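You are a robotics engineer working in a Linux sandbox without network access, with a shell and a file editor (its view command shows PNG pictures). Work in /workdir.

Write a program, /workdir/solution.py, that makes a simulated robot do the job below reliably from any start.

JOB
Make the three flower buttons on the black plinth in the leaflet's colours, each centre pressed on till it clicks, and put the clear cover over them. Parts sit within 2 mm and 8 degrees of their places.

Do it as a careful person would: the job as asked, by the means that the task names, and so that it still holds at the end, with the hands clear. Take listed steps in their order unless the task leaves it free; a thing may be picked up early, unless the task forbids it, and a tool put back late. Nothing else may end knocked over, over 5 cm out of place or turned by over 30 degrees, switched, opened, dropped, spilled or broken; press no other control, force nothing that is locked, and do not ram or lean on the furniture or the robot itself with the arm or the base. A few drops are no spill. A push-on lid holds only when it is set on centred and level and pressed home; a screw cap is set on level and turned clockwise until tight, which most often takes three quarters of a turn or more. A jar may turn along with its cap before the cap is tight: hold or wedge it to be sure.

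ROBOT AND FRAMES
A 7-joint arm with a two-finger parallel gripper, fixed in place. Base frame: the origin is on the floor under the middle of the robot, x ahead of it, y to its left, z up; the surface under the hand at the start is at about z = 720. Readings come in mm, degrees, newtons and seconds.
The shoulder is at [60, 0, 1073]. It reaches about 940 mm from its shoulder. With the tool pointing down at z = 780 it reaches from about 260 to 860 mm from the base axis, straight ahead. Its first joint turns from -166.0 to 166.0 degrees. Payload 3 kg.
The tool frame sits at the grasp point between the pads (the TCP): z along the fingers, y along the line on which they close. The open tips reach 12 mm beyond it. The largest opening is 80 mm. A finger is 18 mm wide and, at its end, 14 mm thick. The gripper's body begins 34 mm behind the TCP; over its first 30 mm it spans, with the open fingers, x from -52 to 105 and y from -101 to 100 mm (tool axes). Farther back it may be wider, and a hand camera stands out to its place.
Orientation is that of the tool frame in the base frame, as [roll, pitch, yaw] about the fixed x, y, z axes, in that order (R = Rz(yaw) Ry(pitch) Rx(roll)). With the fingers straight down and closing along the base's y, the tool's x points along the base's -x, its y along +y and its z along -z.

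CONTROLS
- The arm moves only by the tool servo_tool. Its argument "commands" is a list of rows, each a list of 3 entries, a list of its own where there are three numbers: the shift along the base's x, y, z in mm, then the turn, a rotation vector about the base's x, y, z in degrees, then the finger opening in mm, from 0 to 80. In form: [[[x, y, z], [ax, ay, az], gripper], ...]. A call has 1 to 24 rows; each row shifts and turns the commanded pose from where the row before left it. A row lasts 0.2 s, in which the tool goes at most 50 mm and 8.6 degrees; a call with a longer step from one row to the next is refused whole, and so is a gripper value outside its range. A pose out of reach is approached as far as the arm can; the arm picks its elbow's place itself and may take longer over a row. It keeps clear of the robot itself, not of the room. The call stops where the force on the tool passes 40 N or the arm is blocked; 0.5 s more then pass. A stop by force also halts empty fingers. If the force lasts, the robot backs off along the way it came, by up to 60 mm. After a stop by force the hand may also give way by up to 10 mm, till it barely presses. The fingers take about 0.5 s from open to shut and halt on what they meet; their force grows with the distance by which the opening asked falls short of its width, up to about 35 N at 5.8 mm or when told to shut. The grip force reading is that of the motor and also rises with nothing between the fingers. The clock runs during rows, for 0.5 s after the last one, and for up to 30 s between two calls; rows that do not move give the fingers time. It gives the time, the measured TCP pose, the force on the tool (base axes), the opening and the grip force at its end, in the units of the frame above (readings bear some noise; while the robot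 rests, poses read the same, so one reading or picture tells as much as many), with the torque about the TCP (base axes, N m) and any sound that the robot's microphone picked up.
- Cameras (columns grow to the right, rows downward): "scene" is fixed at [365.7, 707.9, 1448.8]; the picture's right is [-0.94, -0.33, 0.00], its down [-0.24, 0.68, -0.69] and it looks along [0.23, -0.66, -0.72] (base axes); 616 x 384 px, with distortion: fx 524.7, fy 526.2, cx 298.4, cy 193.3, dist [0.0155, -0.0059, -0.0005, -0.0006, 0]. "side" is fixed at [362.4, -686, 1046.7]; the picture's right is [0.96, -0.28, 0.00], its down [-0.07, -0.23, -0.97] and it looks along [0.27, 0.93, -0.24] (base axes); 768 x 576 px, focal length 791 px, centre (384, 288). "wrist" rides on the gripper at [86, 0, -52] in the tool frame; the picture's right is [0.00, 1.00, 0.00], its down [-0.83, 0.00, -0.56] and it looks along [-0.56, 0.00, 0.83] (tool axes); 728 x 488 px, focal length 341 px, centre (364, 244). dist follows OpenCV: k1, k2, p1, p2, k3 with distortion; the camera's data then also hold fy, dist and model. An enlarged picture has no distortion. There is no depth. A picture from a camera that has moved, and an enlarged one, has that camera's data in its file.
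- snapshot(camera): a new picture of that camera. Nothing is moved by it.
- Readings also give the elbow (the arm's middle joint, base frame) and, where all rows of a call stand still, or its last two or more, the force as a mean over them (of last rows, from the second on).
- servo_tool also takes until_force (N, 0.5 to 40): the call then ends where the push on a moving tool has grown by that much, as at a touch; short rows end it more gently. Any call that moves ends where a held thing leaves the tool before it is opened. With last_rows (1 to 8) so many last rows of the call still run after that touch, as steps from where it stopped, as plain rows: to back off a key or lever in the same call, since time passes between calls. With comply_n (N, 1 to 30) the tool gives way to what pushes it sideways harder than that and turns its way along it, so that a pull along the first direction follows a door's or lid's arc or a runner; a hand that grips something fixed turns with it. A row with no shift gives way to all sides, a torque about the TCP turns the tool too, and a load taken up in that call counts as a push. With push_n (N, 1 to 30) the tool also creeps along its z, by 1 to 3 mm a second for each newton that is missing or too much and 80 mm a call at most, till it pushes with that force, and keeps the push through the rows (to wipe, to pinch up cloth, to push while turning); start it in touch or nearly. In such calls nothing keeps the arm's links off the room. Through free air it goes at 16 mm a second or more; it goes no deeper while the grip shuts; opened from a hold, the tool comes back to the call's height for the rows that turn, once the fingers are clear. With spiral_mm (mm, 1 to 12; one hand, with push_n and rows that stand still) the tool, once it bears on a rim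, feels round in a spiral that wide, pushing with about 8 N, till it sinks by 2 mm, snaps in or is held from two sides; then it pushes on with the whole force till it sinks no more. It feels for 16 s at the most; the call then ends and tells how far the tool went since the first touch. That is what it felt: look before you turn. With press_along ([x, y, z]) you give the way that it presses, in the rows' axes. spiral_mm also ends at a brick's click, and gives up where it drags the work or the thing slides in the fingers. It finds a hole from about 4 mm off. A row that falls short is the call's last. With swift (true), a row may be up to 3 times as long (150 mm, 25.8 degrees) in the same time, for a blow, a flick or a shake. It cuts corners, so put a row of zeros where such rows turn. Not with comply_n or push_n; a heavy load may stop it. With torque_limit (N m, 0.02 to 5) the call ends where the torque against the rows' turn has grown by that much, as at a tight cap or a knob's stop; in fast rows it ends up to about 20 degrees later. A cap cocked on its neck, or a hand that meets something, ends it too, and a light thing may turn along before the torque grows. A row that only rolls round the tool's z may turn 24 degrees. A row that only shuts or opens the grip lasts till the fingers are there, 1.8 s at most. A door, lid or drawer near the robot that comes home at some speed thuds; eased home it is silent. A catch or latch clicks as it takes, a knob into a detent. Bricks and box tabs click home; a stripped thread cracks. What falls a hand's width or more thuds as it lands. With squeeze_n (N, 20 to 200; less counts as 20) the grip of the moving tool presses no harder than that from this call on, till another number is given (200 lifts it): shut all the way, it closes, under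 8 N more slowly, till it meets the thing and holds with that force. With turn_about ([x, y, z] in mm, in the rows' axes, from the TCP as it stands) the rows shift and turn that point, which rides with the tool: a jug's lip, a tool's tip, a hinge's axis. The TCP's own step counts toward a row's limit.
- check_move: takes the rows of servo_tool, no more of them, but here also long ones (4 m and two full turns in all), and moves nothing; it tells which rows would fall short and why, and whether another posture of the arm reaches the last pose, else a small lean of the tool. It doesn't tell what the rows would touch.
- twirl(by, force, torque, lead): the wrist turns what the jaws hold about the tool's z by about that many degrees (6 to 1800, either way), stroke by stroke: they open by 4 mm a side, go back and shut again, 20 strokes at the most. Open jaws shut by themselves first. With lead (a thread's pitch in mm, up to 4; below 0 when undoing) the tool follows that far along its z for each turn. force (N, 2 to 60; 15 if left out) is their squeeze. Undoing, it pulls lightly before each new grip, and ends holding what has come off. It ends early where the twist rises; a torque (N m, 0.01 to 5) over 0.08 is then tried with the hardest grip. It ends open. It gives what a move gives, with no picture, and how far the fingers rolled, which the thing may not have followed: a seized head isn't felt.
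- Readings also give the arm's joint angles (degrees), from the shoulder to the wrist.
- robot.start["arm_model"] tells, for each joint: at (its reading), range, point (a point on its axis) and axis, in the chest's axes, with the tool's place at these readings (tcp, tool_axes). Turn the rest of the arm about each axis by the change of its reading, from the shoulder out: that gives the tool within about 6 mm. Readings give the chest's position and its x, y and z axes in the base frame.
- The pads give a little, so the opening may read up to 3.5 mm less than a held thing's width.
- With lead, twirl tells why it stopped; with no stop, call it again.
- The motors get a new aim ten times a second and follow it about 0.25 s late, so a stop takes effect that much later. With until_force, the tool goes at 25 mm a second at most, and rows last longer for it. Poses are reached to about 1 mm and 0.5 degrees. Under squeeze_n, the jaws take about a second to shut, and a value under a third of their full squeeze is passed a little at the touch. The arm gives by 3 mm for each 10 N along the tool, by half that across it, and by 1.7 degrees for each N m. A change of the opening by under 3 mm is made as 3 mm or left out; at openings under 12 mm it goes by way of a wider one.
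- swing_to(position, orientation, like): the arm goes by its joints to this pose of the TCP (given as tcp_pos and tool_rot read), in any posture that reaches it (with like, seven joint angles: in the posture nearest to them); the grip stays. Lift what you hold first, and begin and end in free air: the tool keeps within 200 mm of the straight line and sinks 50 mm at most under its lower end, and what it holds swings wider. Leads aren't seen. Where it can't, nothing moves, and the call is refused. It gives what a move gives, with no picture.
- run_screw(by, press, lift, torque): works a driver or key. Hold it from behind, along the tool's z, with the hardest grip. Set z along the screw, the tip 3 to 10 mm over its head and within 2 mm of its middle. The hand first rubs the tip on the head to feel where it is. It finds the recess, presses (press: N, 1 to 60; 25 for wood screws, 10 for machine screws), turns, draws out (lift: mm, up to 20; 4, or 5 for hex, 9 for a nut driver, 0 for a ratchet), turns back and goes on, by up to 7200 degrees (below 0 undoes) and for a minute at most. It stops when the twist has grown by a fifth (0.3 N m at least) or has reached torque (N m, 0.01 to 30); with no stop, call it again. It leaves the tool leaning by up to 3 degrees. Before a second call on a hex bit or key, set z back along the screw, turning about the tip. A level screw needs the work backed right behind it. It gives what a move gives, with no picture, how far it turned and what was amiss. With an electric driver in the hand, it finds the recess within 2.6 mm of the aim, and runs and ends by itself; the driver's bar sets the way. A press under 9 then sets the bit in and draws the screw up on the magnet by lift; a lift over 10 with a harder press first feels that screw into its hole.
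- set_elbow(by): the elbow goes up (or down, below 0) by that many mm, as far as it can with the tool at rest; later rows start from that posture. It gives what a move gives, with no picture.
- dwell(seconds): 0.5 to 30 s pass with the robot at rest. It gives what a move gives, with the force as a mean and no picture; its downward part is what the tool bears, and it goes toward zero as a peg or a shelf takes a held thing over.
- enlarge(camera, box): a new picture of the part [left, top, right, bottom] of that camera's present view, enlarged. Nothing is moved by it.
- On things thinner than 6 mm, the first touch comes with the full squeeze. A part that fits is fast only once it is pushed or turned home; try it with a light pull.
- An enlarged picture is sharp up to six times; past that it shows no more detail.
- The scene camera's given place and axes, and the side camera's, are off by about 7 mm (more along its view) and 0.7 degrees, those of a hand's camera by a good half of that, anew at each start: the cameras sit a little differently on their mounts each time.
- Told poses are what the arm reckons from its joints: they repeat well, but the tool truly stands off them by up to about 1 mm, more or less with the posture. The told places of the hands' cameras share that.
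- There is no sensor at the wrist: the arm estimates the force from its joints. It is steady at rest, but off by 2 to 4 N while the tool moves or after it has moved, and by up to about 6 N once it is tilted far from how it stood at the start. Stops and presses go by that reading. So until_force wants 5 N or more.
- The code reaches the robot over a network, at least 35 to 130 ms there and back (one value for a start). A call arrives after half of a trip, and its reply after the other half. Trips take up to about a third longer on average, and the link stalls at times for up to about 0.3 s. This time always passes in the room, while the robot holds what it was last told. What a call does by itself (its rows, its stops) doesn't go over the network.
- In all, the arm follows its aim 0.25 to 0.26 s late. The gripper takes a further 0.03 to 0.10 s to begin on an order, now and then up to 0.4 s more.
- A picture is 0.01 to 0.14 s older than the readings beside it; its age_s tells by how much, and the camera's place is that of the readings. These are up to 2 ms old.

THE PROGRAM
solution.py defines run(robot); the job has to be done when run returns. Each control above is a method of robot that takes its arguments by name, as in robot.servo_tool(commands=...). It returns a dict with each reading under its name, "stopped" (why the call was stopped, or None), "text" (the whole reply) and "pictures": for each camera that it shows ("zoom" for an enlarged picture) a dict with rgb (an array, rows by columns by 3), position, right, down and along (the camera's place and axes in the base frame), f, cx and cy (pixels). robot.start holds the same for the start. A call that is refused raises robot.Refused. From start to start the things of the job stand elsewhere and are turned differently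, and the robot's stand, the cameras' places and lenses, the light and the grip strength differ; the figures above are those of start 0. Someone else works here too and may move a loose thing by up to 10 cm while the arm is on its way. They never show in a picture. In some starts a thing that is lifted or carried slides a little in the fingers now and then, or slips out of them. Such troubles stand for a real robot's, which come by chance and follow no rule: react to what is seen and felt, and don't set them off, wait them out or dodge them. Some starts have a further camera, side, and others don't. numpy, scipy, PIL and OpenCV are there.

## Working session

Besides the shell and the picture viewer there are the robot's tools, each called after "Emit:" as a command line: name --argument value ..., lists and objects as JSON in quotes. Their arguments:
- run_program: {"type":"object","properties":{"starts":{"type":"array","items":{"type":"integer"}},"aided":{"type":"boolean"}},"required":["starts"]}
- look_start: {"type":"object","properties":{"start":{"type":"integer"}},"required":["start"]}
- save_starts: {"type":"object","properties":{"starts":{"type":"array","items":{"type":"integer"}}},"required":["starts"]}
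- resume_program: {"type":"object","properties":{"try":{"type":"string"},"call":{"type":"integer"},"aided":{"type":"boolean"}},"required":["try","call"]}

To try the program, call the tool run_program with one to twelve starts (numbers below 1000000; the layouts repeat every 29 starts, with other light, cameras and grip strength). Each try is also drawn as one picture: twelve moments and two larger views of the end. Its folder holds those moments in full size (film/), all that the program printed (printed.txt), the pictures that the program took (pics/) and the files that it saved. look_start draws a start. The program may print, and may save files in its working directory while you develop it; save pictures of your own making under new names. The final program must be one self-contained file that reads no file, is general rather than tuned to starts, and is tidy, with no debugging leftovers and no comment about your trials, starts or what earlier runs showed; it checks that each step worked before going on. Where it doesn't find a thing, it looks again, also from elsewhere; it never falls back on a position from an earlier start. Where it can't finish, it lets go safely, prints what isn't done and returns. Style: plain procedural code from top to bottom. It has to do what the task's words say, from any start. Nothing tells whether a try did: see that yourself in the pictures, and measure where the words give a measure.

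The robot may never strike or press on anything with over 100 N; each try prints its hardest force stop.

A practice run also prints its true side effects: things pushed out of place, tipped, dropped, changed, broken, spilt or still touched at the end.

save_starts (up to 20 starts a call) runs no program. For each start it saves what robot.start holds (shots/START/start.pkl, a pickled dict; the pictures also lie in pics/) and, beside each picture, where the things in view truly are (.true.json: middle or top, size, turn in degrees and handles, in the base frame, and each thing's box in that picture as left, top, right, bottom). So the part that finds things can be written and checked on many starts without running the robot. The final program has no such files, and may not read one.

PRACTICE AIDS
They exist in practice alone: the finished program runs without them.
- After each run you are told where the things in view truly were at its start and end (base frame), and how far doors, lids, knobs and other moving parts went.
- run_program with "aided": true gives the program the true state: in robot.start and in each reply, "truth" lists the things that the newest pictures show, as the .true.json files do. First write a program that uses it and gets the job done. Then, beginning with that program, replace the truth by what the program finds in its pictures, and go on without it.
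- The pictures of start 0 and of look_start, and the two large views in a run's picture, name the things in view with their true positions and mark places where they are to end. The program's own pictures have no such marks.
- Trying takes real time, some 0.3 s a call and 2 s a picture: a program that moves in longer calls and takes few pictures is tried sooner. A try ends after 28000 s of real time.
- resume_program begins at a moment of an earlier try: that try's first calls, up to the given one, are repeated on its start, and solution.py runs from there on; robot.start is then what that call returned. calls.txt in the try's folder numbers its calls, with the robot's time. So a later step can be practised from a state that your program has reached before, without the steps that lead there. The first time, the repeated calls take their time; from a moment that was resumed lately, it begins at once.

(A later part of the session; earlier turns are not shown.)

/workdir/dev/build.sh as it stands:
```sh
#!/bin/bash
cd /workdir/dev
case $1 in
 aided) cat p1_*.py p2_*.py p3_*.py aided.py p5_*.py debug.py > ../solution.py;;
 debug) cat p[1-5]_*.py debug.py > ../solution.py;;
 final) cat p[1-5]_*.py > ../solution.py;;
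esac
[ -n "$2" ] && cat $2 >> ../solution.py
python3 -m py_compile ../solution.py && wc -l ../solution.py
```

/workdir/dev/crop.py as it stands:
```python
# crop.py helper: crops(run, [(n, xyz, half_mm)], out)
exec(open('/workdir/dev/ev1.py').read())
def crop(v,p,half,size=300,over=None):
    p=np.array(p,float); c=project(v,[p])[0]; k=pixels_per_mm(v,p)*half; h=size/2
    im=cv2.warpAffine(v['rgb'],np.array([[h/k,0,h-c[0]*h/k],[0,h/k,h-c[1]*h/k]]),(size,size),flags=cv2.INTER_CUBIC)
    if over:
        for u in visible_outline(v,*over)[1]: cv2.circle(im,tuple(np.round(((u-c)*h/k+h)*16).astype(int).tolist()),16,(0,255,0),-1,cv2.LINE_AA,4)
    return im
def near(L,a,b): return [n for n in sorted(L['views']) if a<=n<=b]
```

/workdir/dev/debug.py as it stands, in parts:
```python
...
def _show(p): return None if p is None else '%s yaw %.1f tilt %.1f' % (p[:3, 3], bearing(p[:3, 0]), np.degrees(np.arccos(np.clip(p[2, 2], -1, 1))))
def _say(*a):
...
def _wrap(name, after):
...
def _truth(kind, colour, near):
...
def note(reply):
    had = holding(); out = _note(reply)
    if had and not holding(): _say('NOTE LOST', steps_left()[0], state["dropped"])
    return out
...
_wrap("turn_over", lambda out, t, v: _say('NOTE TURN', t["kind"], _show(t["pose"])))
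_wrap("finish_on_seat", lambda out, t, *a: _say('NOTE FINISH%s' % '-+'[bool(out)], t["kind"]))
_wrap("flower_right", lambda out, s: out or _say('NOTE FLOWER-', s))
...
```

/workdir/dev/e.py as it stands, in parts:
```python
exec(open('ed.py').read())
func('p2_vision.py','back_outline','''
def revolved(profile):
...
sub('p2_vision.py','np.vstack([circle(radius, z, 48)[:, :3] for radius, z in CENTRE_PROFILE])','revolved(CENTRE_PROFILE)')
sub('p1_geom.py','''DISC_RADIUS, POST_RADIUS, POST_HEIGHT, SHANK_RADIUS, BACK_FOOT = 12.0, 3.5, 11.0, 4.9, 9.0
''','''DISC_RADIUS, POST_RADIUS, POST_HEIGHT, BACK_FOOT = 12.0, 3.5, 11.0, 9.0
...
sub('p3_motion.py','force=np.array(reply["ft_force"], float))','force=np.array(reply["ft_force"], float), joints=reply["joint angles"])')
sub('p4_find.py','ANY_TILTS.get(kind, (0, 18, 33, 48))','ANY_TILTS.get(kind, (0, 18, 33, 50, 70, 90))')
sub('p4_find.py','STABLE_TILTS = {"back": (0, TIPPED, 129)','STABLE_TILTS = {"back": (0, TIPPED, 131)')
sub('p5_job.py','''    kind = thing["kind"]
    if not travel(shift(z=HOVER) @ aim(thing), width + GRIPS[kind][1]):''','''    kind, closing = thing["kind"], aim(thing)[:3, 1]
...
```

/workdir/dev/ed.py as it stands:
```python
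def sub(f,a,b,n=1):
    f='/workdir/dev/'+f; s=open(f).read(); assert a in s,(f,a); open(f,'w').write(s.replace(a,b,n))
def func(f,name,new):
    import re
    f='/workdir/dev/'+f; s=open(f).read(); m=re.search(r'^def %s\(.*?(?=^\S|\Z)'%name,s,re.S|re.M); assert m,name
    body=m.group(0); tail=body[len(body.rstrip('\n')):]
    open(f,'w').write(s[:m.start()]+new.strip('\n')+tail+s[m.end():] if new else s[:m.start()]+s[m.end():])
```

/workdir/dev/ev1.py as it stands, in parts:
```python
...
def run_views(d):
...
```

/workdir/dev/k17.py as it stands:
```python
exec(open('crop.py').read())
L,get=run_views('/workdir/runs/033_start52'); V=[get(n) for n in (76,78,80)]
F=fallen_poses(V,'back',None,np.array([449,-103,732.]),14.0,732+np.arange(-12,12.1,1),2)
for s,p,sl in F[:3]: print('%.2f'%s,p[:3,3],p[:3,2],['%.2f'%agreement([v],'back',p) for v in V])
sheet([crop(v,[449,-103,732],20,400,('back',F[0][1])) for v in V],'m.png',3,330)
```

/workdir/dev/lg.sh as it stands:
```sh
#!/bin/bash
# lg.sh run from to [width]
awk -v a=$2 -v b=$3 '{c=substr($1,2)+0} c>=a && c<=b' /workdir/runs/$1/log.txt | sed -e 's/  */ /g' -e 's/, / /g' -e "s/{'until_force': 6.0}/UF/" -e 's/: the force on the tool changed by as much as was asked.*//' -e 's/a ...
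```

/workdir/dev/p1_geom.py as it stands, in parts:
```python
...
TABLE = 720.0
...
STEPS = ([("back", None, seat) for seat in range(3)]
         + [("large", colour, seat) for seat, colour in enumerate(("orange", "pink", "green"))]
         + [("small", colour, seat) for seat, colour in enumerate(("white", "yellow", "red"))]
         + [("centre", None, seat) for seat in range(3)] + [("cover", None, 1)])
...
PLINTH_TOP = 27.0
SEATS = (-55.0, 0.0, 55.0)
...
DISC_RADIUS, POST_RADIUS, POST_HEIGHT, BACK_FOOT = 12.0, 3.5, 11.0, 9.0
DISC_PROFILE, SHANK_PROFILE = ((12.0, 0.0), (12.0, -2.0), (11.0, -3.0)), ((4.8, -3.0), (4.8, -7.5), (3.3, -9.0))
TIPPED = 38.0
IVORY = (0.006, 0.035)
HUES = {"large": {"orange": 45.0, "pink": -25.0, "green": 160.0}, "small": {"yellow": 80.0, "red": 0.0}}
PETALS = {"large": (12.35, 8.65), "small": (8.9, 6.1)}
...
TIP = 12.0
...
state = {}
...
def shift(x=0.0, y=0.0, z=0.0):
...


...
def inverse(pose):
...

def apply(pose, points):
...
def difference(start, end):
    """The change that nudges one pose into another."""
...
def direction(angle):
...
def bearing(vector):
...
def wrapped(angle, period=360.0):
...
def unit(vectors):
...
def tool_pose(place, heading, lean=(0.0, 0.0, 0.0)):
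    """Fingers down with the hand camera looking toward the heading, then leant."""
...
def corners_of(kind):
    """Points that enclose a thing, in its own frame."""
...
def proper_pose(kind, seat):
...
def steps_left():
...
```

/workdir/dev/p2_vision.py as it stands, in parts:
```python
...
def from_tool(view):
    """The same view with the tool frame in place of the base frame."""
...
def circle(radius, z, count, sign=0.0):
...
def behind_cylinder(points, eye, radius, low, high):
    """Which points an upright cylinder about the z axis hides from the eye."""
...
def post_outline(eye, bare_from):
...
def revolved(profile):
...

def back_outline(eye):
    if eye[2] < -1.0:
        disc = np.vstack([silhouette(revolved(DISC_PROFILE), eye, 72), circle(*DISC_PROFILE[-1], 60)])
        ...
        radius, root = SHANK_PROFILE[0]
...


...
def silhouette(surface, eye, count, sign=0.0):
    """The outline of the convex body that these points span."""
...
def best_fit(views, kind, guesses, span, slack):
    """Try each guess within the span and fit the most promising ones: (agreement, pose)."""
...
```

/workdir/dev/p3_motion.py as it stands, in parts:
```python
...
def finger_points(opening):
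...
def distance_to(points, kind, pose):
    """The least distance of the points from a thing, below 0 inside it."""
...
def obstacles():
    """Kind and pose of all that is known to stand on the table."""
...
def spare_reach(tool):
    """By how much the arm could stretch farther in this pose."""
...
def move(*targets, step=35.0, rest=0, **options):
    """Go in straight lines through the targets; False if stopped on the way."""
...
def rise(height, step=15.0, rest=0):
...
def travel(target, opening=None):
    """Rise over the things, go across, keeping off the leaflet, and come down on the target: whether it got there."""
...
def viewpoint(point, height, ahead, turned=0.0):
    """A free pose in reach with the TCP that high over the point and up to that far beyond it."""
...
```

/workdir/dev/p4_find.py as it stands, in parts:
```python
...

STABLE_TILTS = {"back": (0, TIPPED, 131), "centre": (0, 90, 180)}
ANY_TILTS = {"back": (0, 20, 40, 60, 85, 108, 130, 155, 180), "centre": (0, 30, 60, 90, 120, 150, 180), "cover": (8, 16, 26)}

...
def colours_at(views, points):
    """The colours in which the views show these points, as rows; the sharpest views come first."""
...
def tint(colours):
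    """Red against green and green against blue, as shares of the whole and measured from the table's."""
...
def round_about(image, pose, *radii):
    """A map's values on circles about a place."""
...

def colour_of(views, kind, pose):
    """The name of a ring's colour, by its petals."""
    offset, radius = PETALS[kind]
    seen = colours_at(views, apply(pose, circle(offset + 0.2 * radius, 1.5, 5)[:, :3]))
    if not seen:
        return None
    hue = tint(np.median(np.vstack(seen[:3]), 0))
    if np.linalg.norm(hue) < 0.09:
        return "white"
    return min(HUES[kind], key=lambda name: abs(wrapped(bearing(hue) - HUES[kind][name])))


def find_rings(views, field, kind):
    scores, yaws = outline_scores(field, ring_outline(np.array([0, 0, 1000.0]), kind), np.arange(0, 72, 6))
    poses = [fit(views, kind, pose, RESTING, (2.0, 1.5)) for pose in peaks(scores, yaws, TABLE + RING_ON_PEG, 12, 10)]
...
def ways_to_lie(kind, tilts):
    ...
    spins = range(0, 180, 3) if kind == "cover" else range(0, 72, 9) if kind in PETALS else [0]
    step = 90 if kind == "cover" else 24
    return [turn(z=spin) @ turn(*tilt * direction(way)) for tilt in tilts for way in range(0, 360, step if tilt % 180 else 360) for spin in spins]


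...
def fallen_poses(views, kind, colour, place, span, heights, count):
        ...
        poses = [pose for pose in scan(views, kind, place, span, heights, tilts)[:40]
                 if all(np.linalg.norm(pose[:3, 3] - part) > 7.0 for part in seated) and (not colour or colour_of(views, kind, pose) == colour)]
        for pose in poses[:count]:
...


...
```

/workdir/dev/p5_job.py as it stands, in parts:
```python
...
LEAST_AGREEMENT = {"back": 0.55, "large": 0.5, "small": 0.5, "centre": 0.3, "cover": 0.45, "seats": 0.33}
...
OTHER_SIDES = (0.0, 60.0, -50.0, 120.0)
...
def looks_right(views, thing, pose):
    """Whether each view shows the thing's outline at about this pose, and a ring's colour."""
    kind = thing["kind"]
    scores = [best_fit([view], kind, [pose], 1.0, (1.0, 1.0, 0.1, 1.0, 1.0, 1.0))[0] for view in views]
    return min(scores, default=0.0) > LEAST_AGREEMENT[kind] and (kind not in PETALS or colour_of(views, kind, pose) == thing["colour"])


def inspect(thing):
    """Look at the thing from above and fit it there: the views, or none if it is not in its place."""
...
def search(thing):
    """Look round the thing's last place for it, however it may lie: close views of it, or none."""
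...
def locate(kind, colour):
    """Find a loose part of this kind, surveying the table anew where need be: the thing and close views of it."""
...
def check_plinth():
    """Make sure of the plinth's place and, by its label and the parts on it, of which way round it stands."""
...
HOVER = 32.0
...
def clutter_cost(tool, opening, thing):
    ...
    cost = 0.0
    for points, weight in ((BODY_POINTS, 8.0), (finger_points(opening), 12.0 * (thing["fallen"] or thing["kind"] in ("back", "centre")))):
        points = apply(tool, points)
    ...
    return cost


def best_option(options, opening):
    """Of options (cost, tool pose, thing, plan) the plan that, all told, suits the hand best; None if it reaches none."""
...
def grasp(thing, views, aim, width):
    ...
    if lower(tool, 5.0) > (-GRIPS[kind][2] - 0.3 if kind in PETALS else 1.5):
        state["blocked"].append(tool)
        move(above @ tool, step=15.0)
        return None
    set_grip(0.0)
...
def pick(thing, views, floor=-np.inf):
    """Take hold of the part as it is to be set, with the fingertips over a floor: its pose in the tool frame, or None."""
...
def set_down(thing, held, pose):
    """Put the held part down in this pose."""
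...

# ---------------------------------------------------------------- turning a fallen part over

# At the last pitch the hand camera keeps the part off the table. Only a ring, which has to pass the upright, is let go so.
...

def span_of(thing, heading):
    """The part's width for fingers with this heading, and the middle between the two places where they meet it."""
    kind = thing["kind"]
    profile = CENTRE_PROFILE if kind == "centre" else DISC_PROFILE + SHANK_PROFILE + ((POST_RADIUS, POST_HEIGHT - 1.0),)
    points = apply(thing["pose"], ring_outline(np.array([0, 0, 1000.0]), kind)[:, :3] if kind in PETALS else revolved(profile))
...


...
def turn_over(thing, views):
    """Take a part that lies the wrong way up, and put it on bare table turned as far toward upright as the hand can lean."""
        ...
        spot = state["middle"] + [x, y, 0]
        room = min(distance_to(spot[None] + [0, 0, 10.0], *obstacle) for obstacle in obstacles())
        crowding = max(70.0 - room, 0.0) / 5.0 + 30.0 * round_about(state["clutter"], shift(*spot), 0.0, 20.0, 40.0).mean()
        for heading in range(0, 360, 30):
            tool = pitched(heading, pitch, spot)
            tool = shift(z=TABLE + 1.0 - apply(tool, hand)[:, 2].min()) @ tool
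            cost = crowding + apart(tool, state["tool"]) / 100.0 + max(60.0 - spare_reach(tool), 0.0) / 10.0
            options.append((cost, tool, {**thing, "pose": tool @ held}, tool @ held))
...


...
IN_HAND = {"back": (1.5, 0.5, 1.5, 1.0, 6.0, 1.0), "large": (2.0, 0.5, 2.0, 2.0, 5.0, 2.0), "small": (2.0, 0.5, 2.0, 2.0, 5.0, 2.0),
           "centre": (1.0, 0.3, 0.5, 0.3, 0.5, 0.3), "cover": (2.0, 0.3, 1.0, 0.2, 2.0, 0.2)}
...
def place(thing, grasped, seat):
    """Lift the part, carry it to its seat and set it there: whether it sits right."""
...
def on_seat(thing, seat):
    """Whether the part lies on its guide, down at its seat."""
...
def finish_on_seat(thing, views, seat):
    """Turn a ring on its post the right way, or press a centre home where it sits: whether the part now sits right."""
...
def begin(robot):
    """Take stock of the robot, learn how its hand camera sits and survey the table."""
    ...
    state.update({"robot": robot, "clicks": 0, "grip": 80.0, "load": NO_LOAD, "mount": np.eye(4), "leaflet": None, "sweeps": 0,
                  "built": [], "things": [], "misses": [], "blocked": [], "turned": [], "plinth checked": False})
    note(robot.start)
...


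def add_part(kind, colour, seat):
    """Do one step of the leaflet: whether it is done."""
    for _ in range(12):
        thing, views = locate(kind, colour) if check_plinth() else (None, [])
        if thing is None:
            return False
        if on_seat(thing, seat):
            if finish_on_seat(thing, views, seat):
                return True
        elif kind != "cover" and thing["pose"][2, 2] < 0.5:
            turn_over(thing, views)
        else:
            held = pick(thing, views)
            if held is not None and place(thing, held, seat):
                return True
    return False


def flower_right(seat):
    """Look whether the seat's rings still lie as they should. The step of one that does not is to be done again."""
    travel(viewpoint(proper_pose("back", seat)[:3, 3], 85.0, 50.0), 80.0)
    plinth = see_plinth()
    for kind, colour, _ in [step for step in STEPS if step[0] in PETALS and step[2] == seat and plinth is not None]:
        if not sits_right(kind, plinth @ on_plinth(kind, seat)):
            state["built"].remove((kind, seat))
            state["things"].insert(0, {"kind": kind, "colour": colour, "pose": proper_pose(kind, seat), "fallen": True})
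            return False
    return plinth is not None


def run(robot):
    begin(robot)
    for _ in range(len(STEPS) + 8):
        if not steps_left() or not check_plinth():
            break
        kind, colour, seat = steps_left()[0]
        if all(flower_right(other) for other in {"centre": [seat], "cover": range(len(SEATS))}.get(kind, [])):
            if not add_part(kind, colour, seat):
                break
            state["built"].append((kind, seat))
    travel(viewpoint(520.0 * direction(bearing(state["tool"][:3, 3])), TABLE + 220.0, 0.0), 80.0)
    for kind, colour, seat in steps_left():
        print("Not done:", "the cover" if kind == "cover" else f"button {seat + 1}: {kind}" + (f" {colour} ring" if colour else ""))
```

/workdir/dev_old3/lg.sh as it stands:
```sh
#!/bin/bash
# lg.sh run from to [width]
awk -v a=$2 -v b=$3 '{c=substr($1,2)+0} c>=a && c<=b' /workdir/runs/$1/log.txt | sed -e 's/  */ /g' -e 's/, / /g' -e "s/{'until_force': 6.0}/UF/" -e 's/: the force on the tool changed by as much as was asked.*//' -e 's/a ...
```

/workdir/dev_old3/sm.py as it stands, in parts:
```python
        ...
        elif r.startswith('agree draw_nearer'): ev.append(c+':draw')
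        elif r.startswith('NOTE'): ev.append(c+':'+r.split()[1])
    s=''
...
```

View /workdir/dev/m.png

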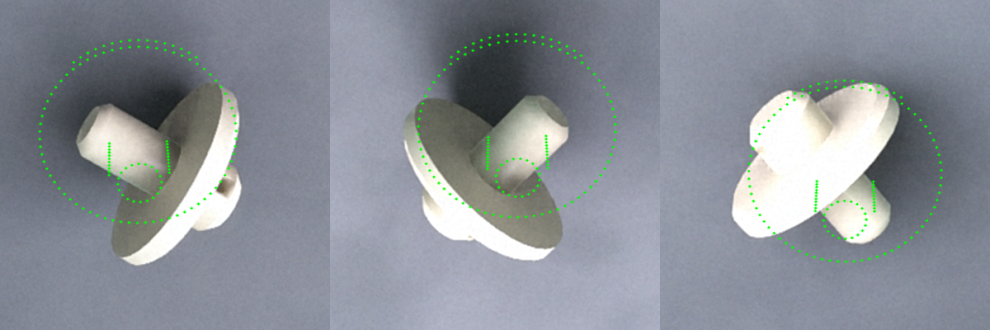

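```bash
cd /workdir/dev; cp p2_vision.py /tmp/p2_old.py; python3 - <<'E'
exec(open('ed.py').read())
sub('p1_geom.py','TIPPED = 38.0','POST_PROFILE = ((3.5, 0.0), (3.5, 9.3), (2.5, 11.0))\nTIPPED = 38.0')
func('p2_vision.py','back_outline','''
def back_aslant(eye):
    """Seen from the side or from below: the disc, the stub that points toward the eye and what shows of the other."""
    near, far = (POST_PROFILE, SHANK_PROFILE) if eye[2] > -1.0 else (SHANK_PROFILE, POST_PROFILE)
    (radius, root), end = near[0], near[-1][1]
    disc = np.vstack([silhouette(revolved(DISC_PROFILE), eye, 72), circle(*DISC_PROFILE[0 if eye[2] > -1.0 else -1], 60)])
    stub, other = np.vstack([silhouette(revolved(near), eye, 40), circle(*near[-1], 20)]), silhouette(revolved(far), eye, 40)
    hidden = behind_cylinder(other[:, :3], eye, DISC_RADIUS + 0.5, -3.0, 0.0) | (abs(other[:, 2] + 1.5) < 1.7)
    return np.vstack([disc[~behind_cylinder(disc[:, :3], eye, radius + 0.5, root, end)], stub[abs(stub[:, 2] - root) > 0.2], other[~hidden]])


def back_outline(eye):
    if unit(eye)[2] < 0.55:
        return back_aslant(eye)
    upper, lower = circle(DISC_RADIUS, 0.0, 72), circle(DISC_RADIUS, -2.0, 72)
    facing = unit(upper[:, :3]) @ unit(eye)
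    upper[facing < 0.15, 6] = 1.0
    upper = upper[~behind_cylinder(upper[:, :3], eye, POST_RADIUS + 0.7, 0.5, POST_HEIGHT)]
    return np.vstack([upper, lower[facing > 0.35], post_outline(eye, 0.0)])
''')
sub('p4_find.py','"back": (0, TIPPED, 131)','"back": (0, TIPPED, 90, 131)')
sub('p4_find.py','(0, 20, 40, 60, 85, 108, 130, 155, 180)','(0, 20, 40, 60, 75, 108, 130, 155, 180)')
sub('p4_find.py','    step = 90 if kind == "cover" else 24','    step = 90 if kind == "cover" else 12 if len(tilts) == 1 else 24')
sub('p5_job.py','DISC_PROFILE + SHANK_PROFILE + ((POST_RADIUS, POST_HEIGHT - 1.0),)','DISC_PROFILE + SHANK_PROFILE + POST_PROFILE')
func('p4_find.py','colour_of','''
def colour_of(views, kind, pose):
    """The name of a ring's colour, by its petals. The other parts have none, unlike the wooden pegs that resemble them."""
    spots = circle(PETALS[kind][0] + 0.2 * PETALS[kind][1], 1.5, 5) if kind in PETALS else circle(3.0, 5.0 * (kind == "centre"), 8)
    seen = colours_at(views, apply(pose, spots[:, :3]))
    if not seen or kind == "cover":
        return None
    hue = tint(np.median(np.vstack(seen[:3]), 0))
    if kind not in PETALS:
        return "wooden" if np.linalg.norm(hue) > 0.09 else None
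    if np.linalg.norm(hue) < 0.09:
        return "white"
    return min(HUES[kind], key=lambda name: abs(wrapped(bearing(hue) - HUES[kind][name])))
''')
sub('p4_find.py','(not colour or colour_of(views, kind, pose) == colour)','colour_of(views, kind, pose) == colour')
sub('p5_job.py','''and (kind not in PETALS or colour_of(views, kind, pose) == thing["colour"])''','''and colour_of(views, kind, pose) == thing["colour"]''')
sub('p5_job.py','''outline at about this pose, and a ring's colour."""''','''outline at about this pose, and its colour."""''')
E
python3 k17.py; cat > k18.py <<'E'
exec(open('crop.py').read())
# held backs and inspected parts under the new outline / colour test
T=[]
for d in sorted(glob.glob('/workdir/runs/029*')+glob.glob('/workdir/runs/03[23]*')):
    L,get=run_views(d)
    for who,kind,score,pose,ns in L['fits']:
        try:
            if who=='see_held' and kind=='back':
                v=from_tool(get(ns[0])); e=unit(apply(inverse(pose),v['pose'][:3,3]))[2]
                if e<0.55:
                    s,p=best_fit([v],'back',[pose],(6.0,0.6),IN_HAND['back']); print(d[-2:],ns[0],'el %.2f old %.2f new %.2f'%(e,score,s),difference(pose,p))
            if who=='looks_right' and kind in ('back','centre') and score>LEAST_AGREEMENT[kind]:
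                c=colours_at([get(ns[0])],apply(pose,circle(3.0,5.0*(kind=='centre'),8)[:,:3]))
                if c: T.append((kind,round(float(np.linalg.norm(tint(np.median(c[0],0)))),3),d[-10:],ns[0]))
        except KeyError: pass
for k in ('back','centre'): print(k,len([t for t in T if t[0]==k]),sorted([t[1:] for t in T if t[0]==k and t[1]<0.1])[-5:])
E
python3 k18.py
```

```text
0.60 [ 449.79 -103.16  732.61] [-0.96  0.27 -0.  ] ['0.16', '0.80', '0.65']
0.35 [ 452.08 -103.57  732.05] [ 0.96 -0.28  0.  ] ['0.20', '0.25', '0.42']
0.21 [ 444.64 -106.53  729.35] [-0.25  0.56  0.79] ['0.17', '0.11', '0.16']
35 68 el 0.33 old 0.86 new 0.87 [ 0.55 -0.09 -0.35  0.17  0.59 -0.05]
40 82 el 0.52 old 0.95 new 0.93 [ 0.18 -0.   -0.11 -0.01  0.18 -0.  ]
45 70 el 0.53 old 0.93 new 0.91 [ 0.14  0.05 -0.08 -0.23  0.15  0.02]
47 56 el 0.54 old 0.92 new 0.91 [ 0.13  0.02 -0.04 -0.17  0.39  0.01]
47 80 el 0.25 old 0.76 new 0.78 [-0.11  0.06  0.07 -0.08 -0.18  0.04]
47 104 el 0.25 old 0.78 new 0.80 [-0.1  -0.1   0.06  0.26 -0.17 -0.12]
47 71 el 0.25 old 0.83 new 0.78 [-0.27 -0.01  0.16  0.05 -0.34 -0.02]
47 95 el 0.25 old 0.75 new 0.79 [ 0.02 -0.05 -0.03  0.16 -0.04 -0.08]
back 174 [(0.079, '32_start47', 70), (0.08, '33_start47', 62), (0.081, '33_start47', 85), (0.082, '32_start47', 93), (0.085, '33_start44', 38)]
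centre 91 [(0.029, '29_start37', 472), (0.032, '29_start37', 236), (0.043, '32_start45', 268), (0.049, '33_start47', 978), (0.06, '32_start45', 352)]
```

View /workdir/dev/m.png

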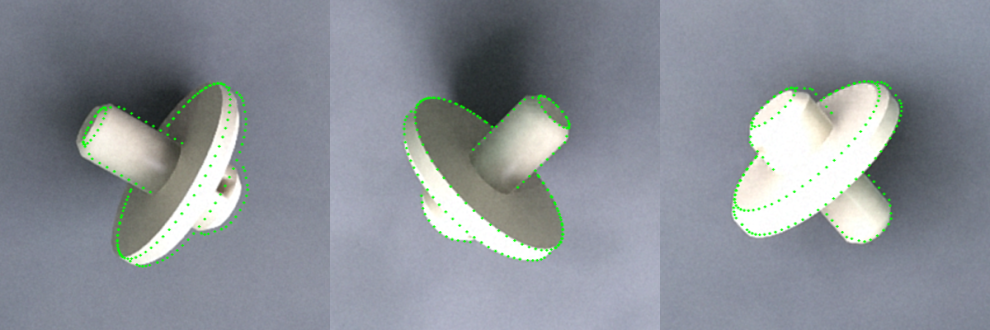

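```bash
cd /workdir/dev; python3 - <<'E'
exec(open('ed.py').read())
func('p4_find.py','colour_of','''
def colour_of(views, kind, pose):
    """The name of a ring's colour, by its petals. The other parts have none, unlike the wooden pegs that resemble centres."""
    spots = circle(PETALS[kind][0] + 0.2 * PETALS[kind][1], 1.5, 5) if kind in PETALS else circle(3.0, 5.0, 8)
    seen = colours_at(views, apply(pose, spots[:, :3]))
    if not seen or kind in ("back", "cover"):
        return None
    hue = tint(np.median(np.vstack(seen[:3]), 0))
    if kind == "centre":
        return "wooden" if np.linalg.norm(hue) > 0.09 else None
    if np.linalg.norm(hue) < 0.09:
        return "white"
    return min(HUES[kind], key=lambda name: abs(wrapped(bearing(hue) - HUES[kind][name])))
''')
sub('p5_job.py','''(finger_points(opening), 12.0 * (thing["fallen"] or thing["kind"] in ("back", "centre")))):''','''(finger_points(opening), 30.0 if thing["fallen"] else 12.0 * (thing["kind"] in ("back", "centre")))):''')
sub('p5_job.py','''        state["blocked"].append(tool)
        move(above @ tool, step=15.0)''','''        state["blocked"].append(tool)
        thing["cramped"] = thing["fallen"] and kind != "cover" and thing["pose"][2, 3] < TABLE + PLINTH_TOP
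        move(above @ tool, step=15.0)''')
sub('p5_job.py','''# ---------------------------------------------------------------- turning a fallen part over
''','''# ---------------------------------------------------------------- freeing a fallen part and turning it over
''')
sub('p5_job.py','''def span_of(''','''def crowding(spot, radius):
    """A cost for anything but bare table within the radius of a spot."""
    room = min(distance_to([[*spot[:2], TABLE + 10.0]], *obstacle) for obstacle in obstacles())
    return max(radius - room, 0.0) / 5.0 + 30.0 * round_about(state["clutter"], shift(*spot), 0.0, 0.3 * radius, 0.6 * radius).mean()


def drag_clear(thing):
    """Slide a part that lies too near to other things into the open, with the shut fingertips on its top."""
    points, options = apply(thing["pose"], corners_of(thing["kind"])), []
    top = points[points[:, 2] > points[:, 2].max() - 1.5].mean(0)
    for way in direction(np.arange(0.0, 360.0, 15.0)):
        cost = sum(crowding(thing["pose"][:3, 3] + distance * way, 30.0) for distance in (10.0, 25.0, 40.0, 55.0))
        for heading, ahead in product(range(0, 360, 15), (0.0, 5.0)):
            tool = tool_pose(top + [0, 0, TIP] + ahead * way, heading)
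            options.append((cost + ahead / 2 + 0.1 * max(40.0 - spare_reach(shift(*45.0 * way) @ tool), 0.0), tool, thing, (tool, way)))
    tool, way = best_option(options, 0.0) or (None, None)
    if tool is not None and travel(shift(z=HOVER) @ tool, 0.0):
        if -4.5 < lower(shift(z=-6.0) @ tool, 3.0) - 6.0 < 2.5:
            move(shift(*45.0 * way) @ state["tool"], step=3.0, push_n=6.0, press_along=[0.0, 0.0, -1.0])
        else:
            state["blocked"].append(tool)
        rise(HOVER)


def span_of(''')
sub('p5_job.py','''        room = min(distance_to(spot[None] + [0, 0, 10.0], *obstacle) for obstacle in obstacles())
        crowding = max(70.0 - room, 0.0) / 5.0 + 30.0 * round_about(state["clutter"], shift(*spot), 0.0, 20.0, 40.0).mean()
''','''        crowded = crowding(spot, 70.0)
''')
sub('p5_job.py','cost = crowding + apart','cost = crowded + apart')
func('p5_job.py','add_part','''
def add_part(kind, colour, seat):
    """Do one step of the leaflet: whether it is done."""
    for _ in range(16):
        thing, views = locate(kind, colour) if check_plinth() else (None, [])
        if thing is None:
            return False
        state["came from"].setdefault((kind, seat), thing["pose"])
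        if on_seat(thing, seat):
            if finish_on_seat(thing, views, seat):
                return True
        elif thing.pop("cramped", False):
            drag_clear(thing)
        elif kind != "cover" and thing["pose"][2, 2] < 0.5:
            turn_over(thing, views)
        else:
            held = pick(thing, views)
            if held is not None and place(thing, held, seat):
                return True
    return False


def uncover():
    """Take the cover off again and put it where it came from."""
    thing = {"kind": "cover", "colour": None, "pose": proper_pose("cover", 1), "fallen": False}
    state["built"].remove(("cover", 1))
    for _ in OTHER_SIDES:
        views = inspect(thing) or search(thing)
        held = pick(thing, views) if views else None
        if held is not None:
            rise(25.0, 4.0)
            set_down(thing, held, state["came from"]["cover", 1])
            return
''')
func('p5_job.py','run','''
def run(robot):
    begin(robot)
    for _ in range(len(STEPS) + 10):
        if not check_plinth():
            break
        kind, colour, seat = steps_left()[0]
        if not all(flower_right(other) for other in {"centre": [seat], "cover": range(len(SEATS))}.get(kind, [])):
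            continue
        if not add_part(kind, colour, seat):
            break
        state["built"].append((kind, seat))
        if kind == "cover":
            if all(flower_right(other) for other in range(len(SEATS))) or not steps_left():
                break
            uncover()
    travel(viewpoint(520.0 * direction(bearing(state["tool"][:3, 3])), TABLE + 220.0, 0.0), 80.0)
    for kind, colour, seat in steps_left():
        print("Not done:", "the cover" if kind == "cover" else f"button {seat + 1}: {kind}" + (f" {colour} ring" if colour else ""))
''')
sub('p5_job.py','"turned": [], ','"turned": [], "came from": {}, ')
sub('debug.py','''_wrap("finish_on_seat"''','''_wrap("drag_clear", lambda out, t: _say('NOTE DRAG', t["kind"], _show(t["pose"]), 'TRUE', _truth(t["kind"], t["colour"], t["pose"][:3, 3])))
_wrap("uncover", lambda out: _say('NOTE UNCOVER'))
_wrap("finish_on_seat"''')
sub('debug.py','''_say('NOTE LOST', steps_left()[0], state''','''_say('NOTE LOST', steps_left()[:1], state''')
E
python3 - <<'E'
import re
s=open('/workdir/dev/sm.py').read()
s=s.replace("        elif r.startswith('NOTE'): ev.append(c+':'+r.split()[1])","        elif r.startswith('NOTE') and r.split()[1] not in ('LOST','LEAVE'): ev.append(c+':'+r.split()[1].replace('SEARCH','S'))")
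open('/workdir/dev/sm.py','w').write(s)
E
./build.sh debug x.py
```

```text
1893 ../solution.py
```

Emit:
run_program --starts '[51,53,55,56,57]' --aided true

```text
start 51: the program ran to its end; ended at 1306 s after 767 calls; force stops 0; side effects: none; picture: runs/034_start51/film.png
truly, at the start (base frame, mm): sample plinth middle [705.0, 39.0, 733.0], turned 90.0 degrees; button back middle [563.0, 210.0, 730.0], turned -160.0 degrees; large orange petal ring middle [741.0, 328.0, 742.0], turned -102.0 degrees; small white petal ring middle [801.0, 245.0, 742.0], turned -71.0 degrees; button back middle [610.0, -158.0, 730.0], turned 9.0 degrees; large pink petal ring middle [815.0, 313.0, 742.0], turned -85.0 degrees; small yellow petal ring middle [654.0, 275.0, 742.0], turned -54.0 degrees; button back middle [805.0, -147.0, 730.0], turned -67.0 degrees; large green petal ring middle [668.0, 344.0, 742.0], turned -68.0 degrees; small red petal ring middle [728.0, 260.0, 742.0], turned -37.0 degrees; clear cover middle [798.0, 80.0, 737.0], turned -90.0 degrees; button centre middle [576.0, 11.0, 725.0], turned 48.0 degrees; button centre middle [850.0, -99.0, 725.0], turned -138.0 degrees; button centre middle [550.0, -63.0, 725.0], turned 152.0 degrees; green sieve middle [630.0, -257.0, 734.0], turned -81.0 degrees; orange sieve middle [630.0, -377.0, 734.0], turned -96.0 degrees
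truly, at the end (base frame, mm): sample plinth middle [705.0, 39.0, 733.0], turned 90.0 degrees; button back middle [705.0, -16.0, 751.0], turned -12.0 degrees; large orange petal ring middle [704.0, -18.0, 751.0], turned -126.0 degrees; small white petal ring middle [704.0, -16.0, 754.0], turned -163.0 degrees; button back middle [706.0, 39.0, 751.0], turned -93.0 degrees; large pink petal ring middle [706.0, 38.0, 751.0], turned -54.0 degrees; small yellow petal ring middle [706.0, 39.0, 754.0], turned -18.0 degrees; button back middle [705.0, 94.0, 751.0], turned 138.0 degrees; large green petal ring middle [707.0, 93.0, 751.0], turned 13.0 degrees; small red petal ring middle [706.0, 93.0, 754.0], turned -23.0 degrees; clear cover middle [704.0, 39.0, 757.0], turned -90.0 degrees; button centre middle [705.0, -16.0, 761.0], turned 47.0 degrees; button centre middle [706.0, 39.0, 761.0], turned -135.0 degrees; button centre middle [705.0, 94.0, 761.0], turned 170.0 degrees; parts rail middle [715.0, -95.0, 729.0], turned 0.0 degrees; peg board middle [733.0, 298.0, 733.0], turned -101.0 degrees

start 53: the program ran to its end; ended at 1076 s after 642 calls; force stops 1, the hardest at 40 N; side effects: none; picture: runs/034_start53/film.png
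truly, at the start (base frame, mm): sample plinth middle [704.0, 219.0, 733.0], turned -92.0 degrees; button back middle [807.0, 0.0, 730.0], turned -144.0 degrees; large orange petal ring middle [650.0, 463.0, 742.0], turned -87.0 degrees; small white petal ring middle [728.0, 397.0, 742.0], turned -56.0 degrees; button back middle [618.0, 210.0, 730.0], turned -19.0 degrees; large pink petal ring middle [725.0, 467.0, 742.0], turned -70.0 degrees; small yellow petal ring middle [579.0, 390.0, 742.0], turned -39.0 degrees; button back middle [552.0, 66.0, 730.0], turned 136.0 degrees; large green petal ring middle [575.0, 459.0, 742.0], turned -53.0 degrees; small red petal ring middle [654.0, 394.0, 742.0], turned -22.0 degrees; clear cover middle [825.0, 284.0, 737.0], turned -96.0 degrees; button centre middle [627.0, 306.0, 725.0], turned 174.0 degrees; button centre middle [785.0, 148.0, 725.0], turned 179.0 degrees; button centre middle [546.0, 23.0, 725.0], turned 148.0 degrees
truly, at the end (base frame, mm): sample plinth middle [704.0, 219.0, 733.0], turned -92.0 degrees; button back middle [702.0, 163.0, 751.0], turned -123.0 degrees; large orange petal ring middle [707.0, 273.0, 751.0], turned -92.0 degrees; small white petal ring middle [708.0, 274.0, 754.0], turned 16.0 degrees; button back middle [704.0, 219.0, 751.0], turned -12.0 degrees; large pink petal ring middle [706.0, 218.0, 751.0], turned -21.0 degrees; small yellow petal ring middle [703.0, 219.0, 754.0], turned 159.0 degrees; button back middle [707.0, 274.0, 751.0], turned 145.0 degrees; large green petal ring middle [704.0, 163.0, 751.0], turned -21.0 degrees; small red petal ring middle [703.0, 163.0, 754.0], turned -56.0 degrees; clear cover middle [705.0, 219.0, 757.0], turned -92.0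 degrees; button centre middle [704.0, 219.0, 761.0], turned -172.0 degrees; button centre middle [702.0, 163.0, 761.0], turned -177.0 degrees; button centre middle [707.0, 274.0, 761.0], turned 171.0 degrees; parts rail middle [715.0, 55.0, 729.0], turned 0.0 degrees; green sieve middle [630.0, -107.0, 734.0], turned -81.0 degrees

start 55: the program ran to its end; ended at 879 s after 520 calls; force stops 0; side effects: none; picture: runs/034_start55/film.png
truly, at the start (base frame, mm): sample plinth middle [664.0, 45.0, 733.0], turned 6.0 degrees; button back middle [791.0, 144.0, 730.0], turned -88.0 degrees; large orange petal ring middle [696.0, 367.0, 742.0], turned -103.0 degrees; small white petal ring middle [755.0, 283.0, 742.0], turned -72.0 degrees; button back middle [746.0, -90.0, 730.0], turned 50.0 degrees; large pink petal ring middle [770.0, 351.0, 742.0], turned -86.0 degrees; small yellow petal ring middle [608.0, 316.0, 742.0], turned -55.0 degrees; button back middle [918.0, -27.0, 730.0], turned -1.0 degrees; large green petal ring middle [624.0, 384.0, 742.0], turned -69.0 degrees; small red petal ring middle [682.0, 300.0, 742.0], turned -38.0 degrees; clear cover middle [862.0, 178.0, 737.0], turned -97.0 degrees; button centre middle [853.0, 6.0, 725.0], turned 129.0 degrees; button centre middle [623.0, -74.0, 725.0], turned -28.0 degrees; button centre middle [739.0, 182.0, 725.0], turned 50.0 degrees; peg board middle [689.0, 336.0, 733.0], turned -103.0 degrees; parts rail middle [765.0, -45.0, 729.0], turned 0.0 degrees
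truly, at the end (base frame, mm): sample plinth middle [664.0, 45.0, 733.0], turned 6.0 degrees; button back middle [664.0, 45.0, 751.0], turned -98.0 degrees; large orange petal ring middle [610.0, 38.0, 751.0], turned -139.0 degrees; small white petal ring middle [610.0, 38.0, 754.0], turned -101.0 degrees; button back middle [610.0, 39.0, 751.0], turned 126.0 degrees; large pink petal ring middle [663.0, 44.0, 751.0], turned -138.0 degrees; small yellow petal ring middle [663.0, 44.0, 754.0], turned -102.0 degrees; button back middle [719.0, 51.0, 751.0], turned -154.0 degrees; large green petal ring middle [719.0, 50.0, 751.0], turned -66.0 degrees; small red petal ring middle [720.0, 50.0, 754.0], turned -30.0 degrees; clear cover middle [665.0, 45.0, 757.0], turned -174.0 degrees; button centre middle [610.0, 39.0, 761.0], turned 71.0 degrees; button centre middle [719.0, 51.0, 761.0], turned -5.0 degrees; button centre middle [664.0, 45.0, 761.0], turned 32.0 degrees; parts rail middle [765.0, -45.0, 729.0], turned 0.0 degrees; green sieve middle [680.0, -207.0, 734.0], turned -81.0 degrees

start 56: the program ran to its end; ended at 3240 s after 1455 calls; force stops 1, the hardest at 40 N; side effects: none; picture: runs/034_start56/film.png
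truly, at the start (base frame, mm): sample plinth middle [558.0, 16.0, 733.0], turned 15.0 degrees; button back middle [522.0, -150.0, 730.0], turned -179.0 degrees; large orange petal ring middle [649.0, 307.0, 742.0], turned -120.0 degrees; small white petal ring middle [680.0, 209.0, 742.0], turned -89.0 degrees; button back middle [765.0, -159.0, 730.0], turned -172.0 degrees; large pink petal ring middle [715.0, 270.0, 742.0], turned -103.0 degrees; small yellow petal ring middle [550.0, 284.0, 742.0], turned -72.0 degrees; button back middle [538.0, -105.0, 730.0], turned -57.0 degrees; large green petal ring middle [585.0, 344.0, 742.0], turned -86.0 degrees; small red petal ring middle [616.0, 247.0, 742.0], turned -55.0 degrees; clear cover middle [760.0, 30.0, 737.0], turned -99.0 degrees; button centre middle [795.0, -180.0, 725.0], turned 84.0 degrees; button centre middle [484.0, -125.0, 725.0], turned 36.0 degrees; button centre middle [704.0, -177.0, 725.0], turned 41.0 degrees; peg board middle [633.0, 279.0, 733.0], turned -120.0 degrees; parts rail middle [665.0, -95.0, 729.0], turned 0.0 degrees
truly, at the end (base frame, mm): sample plinth middle [558.0, 16.0, 733.0], turned 15.0 degrees; button back middle [433.0, 87.0, 730.0], turned -81.0 degrees; large orange petal ring middle [504.0, 1.0, 751.0], turned 158.0 degrees; small white petal ring middle [506.0, 0.0, 754.0], turned -94.0 degrees; button back middle [506.0, 1.0, 751.0], turned -155.0 degrees; large pink petal ring middle [557.0, 14.0, 748.0], turned -128.0 degrees; small yellow petal ring middle [445.0, 121.0, 721.0], turned -3.0 degrees; button back middle [612.0, 30.0, 751.0], turned -36.0 degrees; large green petal ring middle [611.0, 29.0, 751.0], turned -129.0 degrees; small red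 petal ring middle [611.0, 29.0, 754.0], turned -93.0 degrees; clear cover middle [760.0, 30.0, 737.0], turned -99.0 degrees; button centre middle [612.0, 30.0, 761.0], turned 83.0 degrees; button centre middle [417.0, -59.0, 725.0], turned 30.0 degrees; button centre middle [506.0, 1.0, 761.0], turned 51.0 degrees; parts rail middle [665.0, -95.0, 729.0], turned 0.0 degrees; green sieve middle [580.0, -257.0, 734.0], turned -81.0 degrees
Not done: button 2: small yellow ring
Not done: the cover

start 57: the program ran to its end; ended at 957 s after 565 calls; force stops 0; side effects: none; picture: runs/034_start57/film.png
truly, at the start (base frame, mm): sample plinth middle [560.0, 115.0, 733.0], turned -75.0 degrees; button back middle [572.0, -99.0, 730.0], turned -50.0 degrees; large orange petal ring middle [603.0, 367.0, 742.0], turned -105.0 degrees; small white petal ring middle [657.0, 281.0, 742.0], turned -74.0 degrees; button back middle [699.0, 157.0, 730.0], turned -135.0 degrees; large pink petal ring middle [675.0, 348.0, 742.0], turned -88.0 degrees; small yellow petal ring middle [513.0, 320.0, 742.0], turned -57.0 degrees; button back middle [650.0, -105.0, 730.0], turned 101.0 degrees; large green petal ring middle [531.0, 387.0, 742.0], turned -71.0 degrees; small red petal ring middle [585.0, 300.0, 742.0], turned -40.0 degrees; clear cover middle [775.0, 88.0, 737.0], turned -98.0 degrees; button centre middle [654.0, 148.0, 725.0], turned -158.0 degrees; button centre middle [684.0, 59.0, 725.0], turned 42.0 degrees; button centre middle [442.0, -94.0, 725.0], turned 52.0 degrees; peg board middle [594.0, 336.0, 733.0], turned -105.0 degrees
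truly, at the end (base frame, mm): sample plinth middle [560.0, 115.0, 733.0], turned -75.0 degrees; button back middle [545.0, 168.0, 751.0], turned -27.0 degrees; large orange petal ring middle [545.0, 167.0, 751.0], turned -74.0 degrees; small white petal ring middle [546.0, 169.0, 754.0], turned 34.0 degrees; button back middle [575.0, 62.0, 751.0], turned -137.0 degrees; large pink petal ring middle [560.0, 115.0, 751.0], turned -1.0 degrees; small yellow petal ring middle [560.0, 116.0, 754.0], turned 35.0 degrees; button back middle [559.0, 115.0, 751.0], turned -160.0 degrees; large green petal ring middle [576.0, 63.0, 751.0], turned -3.0 degrees; small red petal ring middle [576.0, 62.0, 754.0], turned -39.0 degrees; clear cover middle [560.0, 115.0, 757.0], turned 106.0 degrees; button centre middle [559.0, 115.0, 761.0], turned -162.0 degrees; button centre middle [545.0, 168.0, 761.0], turned 50.0 degrees; button centre middle [575.0, 62.0, 761.0], turned 76.0 degrees; parts rail middle [691.0, -61.0, 729.0], turned 4.0 degrees; green sieve middle [580.0, -207.0, 734.0], turned -81.0 degrees
```

```bash
cd /workdir/dev; python3 sm.py 034
```

```text
034_start51 L22 done 13 cpu 296 t1306 snaps3 OK13 y5 | 28:SLIP 30:place-back 43:S+ 54:SLIP 56:place-back 69:S+ 81:TURN 95:S+ 108:TURN 122:S+ 140:TURN 154:S+ 183:HOOK 187:place-back 200:S+ 218:TURN 233:S+ 259:HOOK 263:place-back 276:S+ 287:TURN 303:S+ 317:SLIP 319:TURN
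034_start53 L24 done 13 cpu 252 t1076 snaps3 OK13 y1 | 61:ins-back 77:pick-back 80:INSP-back 94:surv 143:HOOK 147:place-large 160:S+ 236:HOOK 240:place-small 253:S+ 264:pick-small 279:S+ 284:DRAG 298:S+ 313:ins-small 323:ins-small 348:HOOK 352:place-small 365:S+ 370:pick-small 384:S+ 388:DRAG 402:S+ 411:STOP
034_start55 L26 done 13 cpu 175 t879 snaps3 OK13 y1 | 53:HOOK 57:place-back 70:S+ 70:FINISH+ 80:HOOK 84:place-back 97:S+ 112:TURN 126:S+ 211:HOOK 215:place-small 228:S+ 230:pick-small 244:S+ 261:ins-small 413:draw 417:pick-cover 426:HOOK 430:place-cover 443:S+ 446:draw 450:pick-cover 463:S+
034_start56 L27 done 11 cpu 1048 t3240 snaps3 BAD back(-47,101,-21 y0 t0) large pink(-1,-2,-3 y1 t0) small yellow(-82,131,-33 y18 t0) +2 | 83:HOOK 87:place-large 100:S+ 245:HOOK 249:place-centre 262:S+ 323:HOOK 327:place-centre 347:S+ 362:TURN 378:S+ 400:surv 419:surv 440:surv 459:surv 480:surv 499:surv 520:surv 539:surv 543:place-centre 564:S+ 586:surv 605:surv 626:surv
034_start57 L28 done 13 cpu 212 t957 snaps3 BAD small red(0,2,0 y0 t180) +0 | 29:HOOK 33:place-back 46:S+ 78:HOOK 82:place-back 95:S+ 144:HOOK 148:place-large 161:S+ 285:HOOK 289:place-small 302:S+ 309:TURN 323:S+ 327:DRAG 341:S+ 348:TURN 364:S+ 368:DRAG 382:S+ 501:draw 505:pick-cover
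```

```bash
cd /workdir/dev; f() { grep -E "$2" ../runs/$1/log.txt | awk -v a=$3 -v b=$4 '{c=substr($1,2)+0} c>=a && c<=b' | sed -e 's/  */ /g' -e 's/, / /g' -e 's/| tool.*//' -e 's/agree //' | cut -c1-${5:-140}; }; f 034_start57 "NOTE|shading" 285 390; f 034_start56 "NOTE|see_plinth|check_plinth|label|SURVEY|PICK|INSERT" 323 445; ./lg.sh 034_start53 409 412 200
```

```text
[285 480s] NOTE HOOK 3 13
[287 484s] NOTE LOST [('small' 'red' 2)] [579. 180.78 784.23]
[289 487s] NOTE LEAVE small [579. 180.78 784.23] yaw 0.0 tilt 0.0 TRUE [([573.0 238.0 721.0] 34.0 180)]
[302 527s] shading 0.008119742386043072
[302 527s] NOTE SEARCH+ small [571.5 236.62 722.39] yaw 33.1 tilt 179.9 TRUE [([573.0 238.0 721.0] 34.0 180)]
[309 542s] NOTE TURN small [571.4 236.62 722.41] yaw 33.7 tilt 179.9
[323 586s] shading 0.00335566233843565
[323 586s] NOTE SEARCH+ small [571.37 236.3 722.25] yaw 33.6 tilt 179.8 TRUE [([573.0 238.0 721.0] 34.0 180)]
[327 606s] NOTE DRAG small [571.37 236.3 722.25] yaw 33.6 tilt 179.8 TRUE [([539.0 250.0 721.0] 36.0 180)]
[341 649s] shading 0.004916508682072163
[341 649s] NOTE SEARCH+ small [538.02 248.13 722.36] yaw 35.9 tilt 179.9 TRUE [([539.0 250.0 721.0] 36.0 180)]
[348 666s] NOTE TURN small [537.85 248.78 722.21] yaw 36.0 tilt 179.9
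[364 715s] shading 0.001300017349421978
[364 715s] NOTE SEARCH+ small [538.04 248.7 722.15] yaw 36.1 tilt 179.8 TRUE [([539.0 250.0 721.0] 36.0 180)]
[368 736s] NOTE DRAG small [538.04 248.7 722.15] yaw 36.1 tilt 179.8 TRUE [([506.0 261.0 721.0] 33.0 180)]
[382 776s] shading 0.018969058990478516
[382 776s] NOTE SEARCH+ small [504.94 259.25 722.29] yaw 32.9 tilt 0.1 TRUE [([506.0 261.0 721.0] 33.0 180)]
[323 477s] NOTE HOOK 0 9
[325 480s] NOTE LOST [('centre' None 2)] [527.04 -73.25 787.52]
[327 483s] NOTE LEAVE centre [527.04 -73.25 787.52] yaw 0.0 tilt 0.0 TRUE [([506.0 1.0 761.0] 51.0 0)]
[347 534s] NOTE SEARCH+ centre [562.14 15.15 761.66] yaw 83.8 tilt 90.0 TRUE [([558.0 15.0 761.0] 87.0 0)]
[362 560s] NOTE LEAVE centre [436.99 101.77 728.56] yaw 66.2 tilt 15.0 TRUE [([413.0 71.0 739.0] 155.0 30)]
[362 560s] NOTE TURN centre [436.99 101.77 728.56] yaw 66.2 tilt 15.0
[378 599s] NOTE SEARCH+ centre [414.73 73.13 735.66] yaw -3.3 tilt 30.2 TRUE [([413.0 71.0 739.0] 155.0 30)]
[382 613s] PICK centre None [-0.11 -0. 13.08] yaw -135.0 tilt 180.0
[386 618s] see_plinth seats 0.29 [558.9 16.34 747.24] yaw 14.8 tilt 0.8 
[400 637s] SURVEY plinth [560.05 16.28 747.87] yaw 15.5 tilt 0.1 False [('c' 760 32)]
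[405 661s] label 0.21
[405 661s] check_plinth seats 0.61 [557.9 16.22 748.11] yaw 15.1 tilt 0.5 
[405 661s] check_plinth seats 0.53 [557.9 16.22 748.11] yaw 15.1 tilt 0.5 
[407 665s] see_plinth seats 0.29 [558.3 16.46 748.03] yaw 15.3 tilt 0.5 
[419 681s] SURVEY plinth [560.24 16.01 747.71] yaw 15.4 tilt 0.1 False [('c' 760 32)]
[424 704s] label 0.21
[424 704s] check_plinth seats 0.60 [558.04 15.98 748.33] yaw 15.0 tilt 0.5 
[424 704s] check_plinth seats 0.53 [558.04 15.98 748.33] yaw 15.0 tilt 0.5 
[426 708s] see_plinth seats 0.27 [558.25 16.53 748.16] yaw 15.2 tilt 0.5 
[440 727s] SURVEY plinth [559.82 16.19 747.9 ] yaw 15.4 tilt 0.3 False [('c' 760 32)]
[445 751s] label 0.21
[445 751s] check_plinth seats 0.60 [557.93 16.15 748.25] yaw 15.0 tilt 0.6 
[445 751s] check_plinth seats 0.51 [557.93 16.15 748.25] yaw 15.0 tilt 0.6 
[409 794s] s2 g38 [627.9 340.6 763.1] [-179.9 4.9 -69.3] F [1.0 -2.0 0.1] o 38.4 J [-5 56 39 97 -42 42 -58]
[410 796s] s10 UF g38 [627.9 341.6 733.0] [-180.0 5.3 -68.8] F [0.4 -2.9 1.7] o 38.4 J [-4 59 37 95 -43 40 -58]
[411 797s] s3 g0 [627.9 341.5 733.1] [-180.0 5.3 -68.8] F [-0.2 -1.7 -1.1] o 36.9 J [-4 59 37 95 -43 40 -58] !! stops so far: 1 the hardest at 40 N !! stopped in row 1: the force on the tool passed it
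[412 798s] s3 g35 [627.6 341.4 733.0] [-180.0 5.2 -68.8] F [0.7 -2.0 -0.8] o 35.3 J [-4 59 37 95 -43 40 -58] !! stops so far: 1 the hardest at 40 N
```

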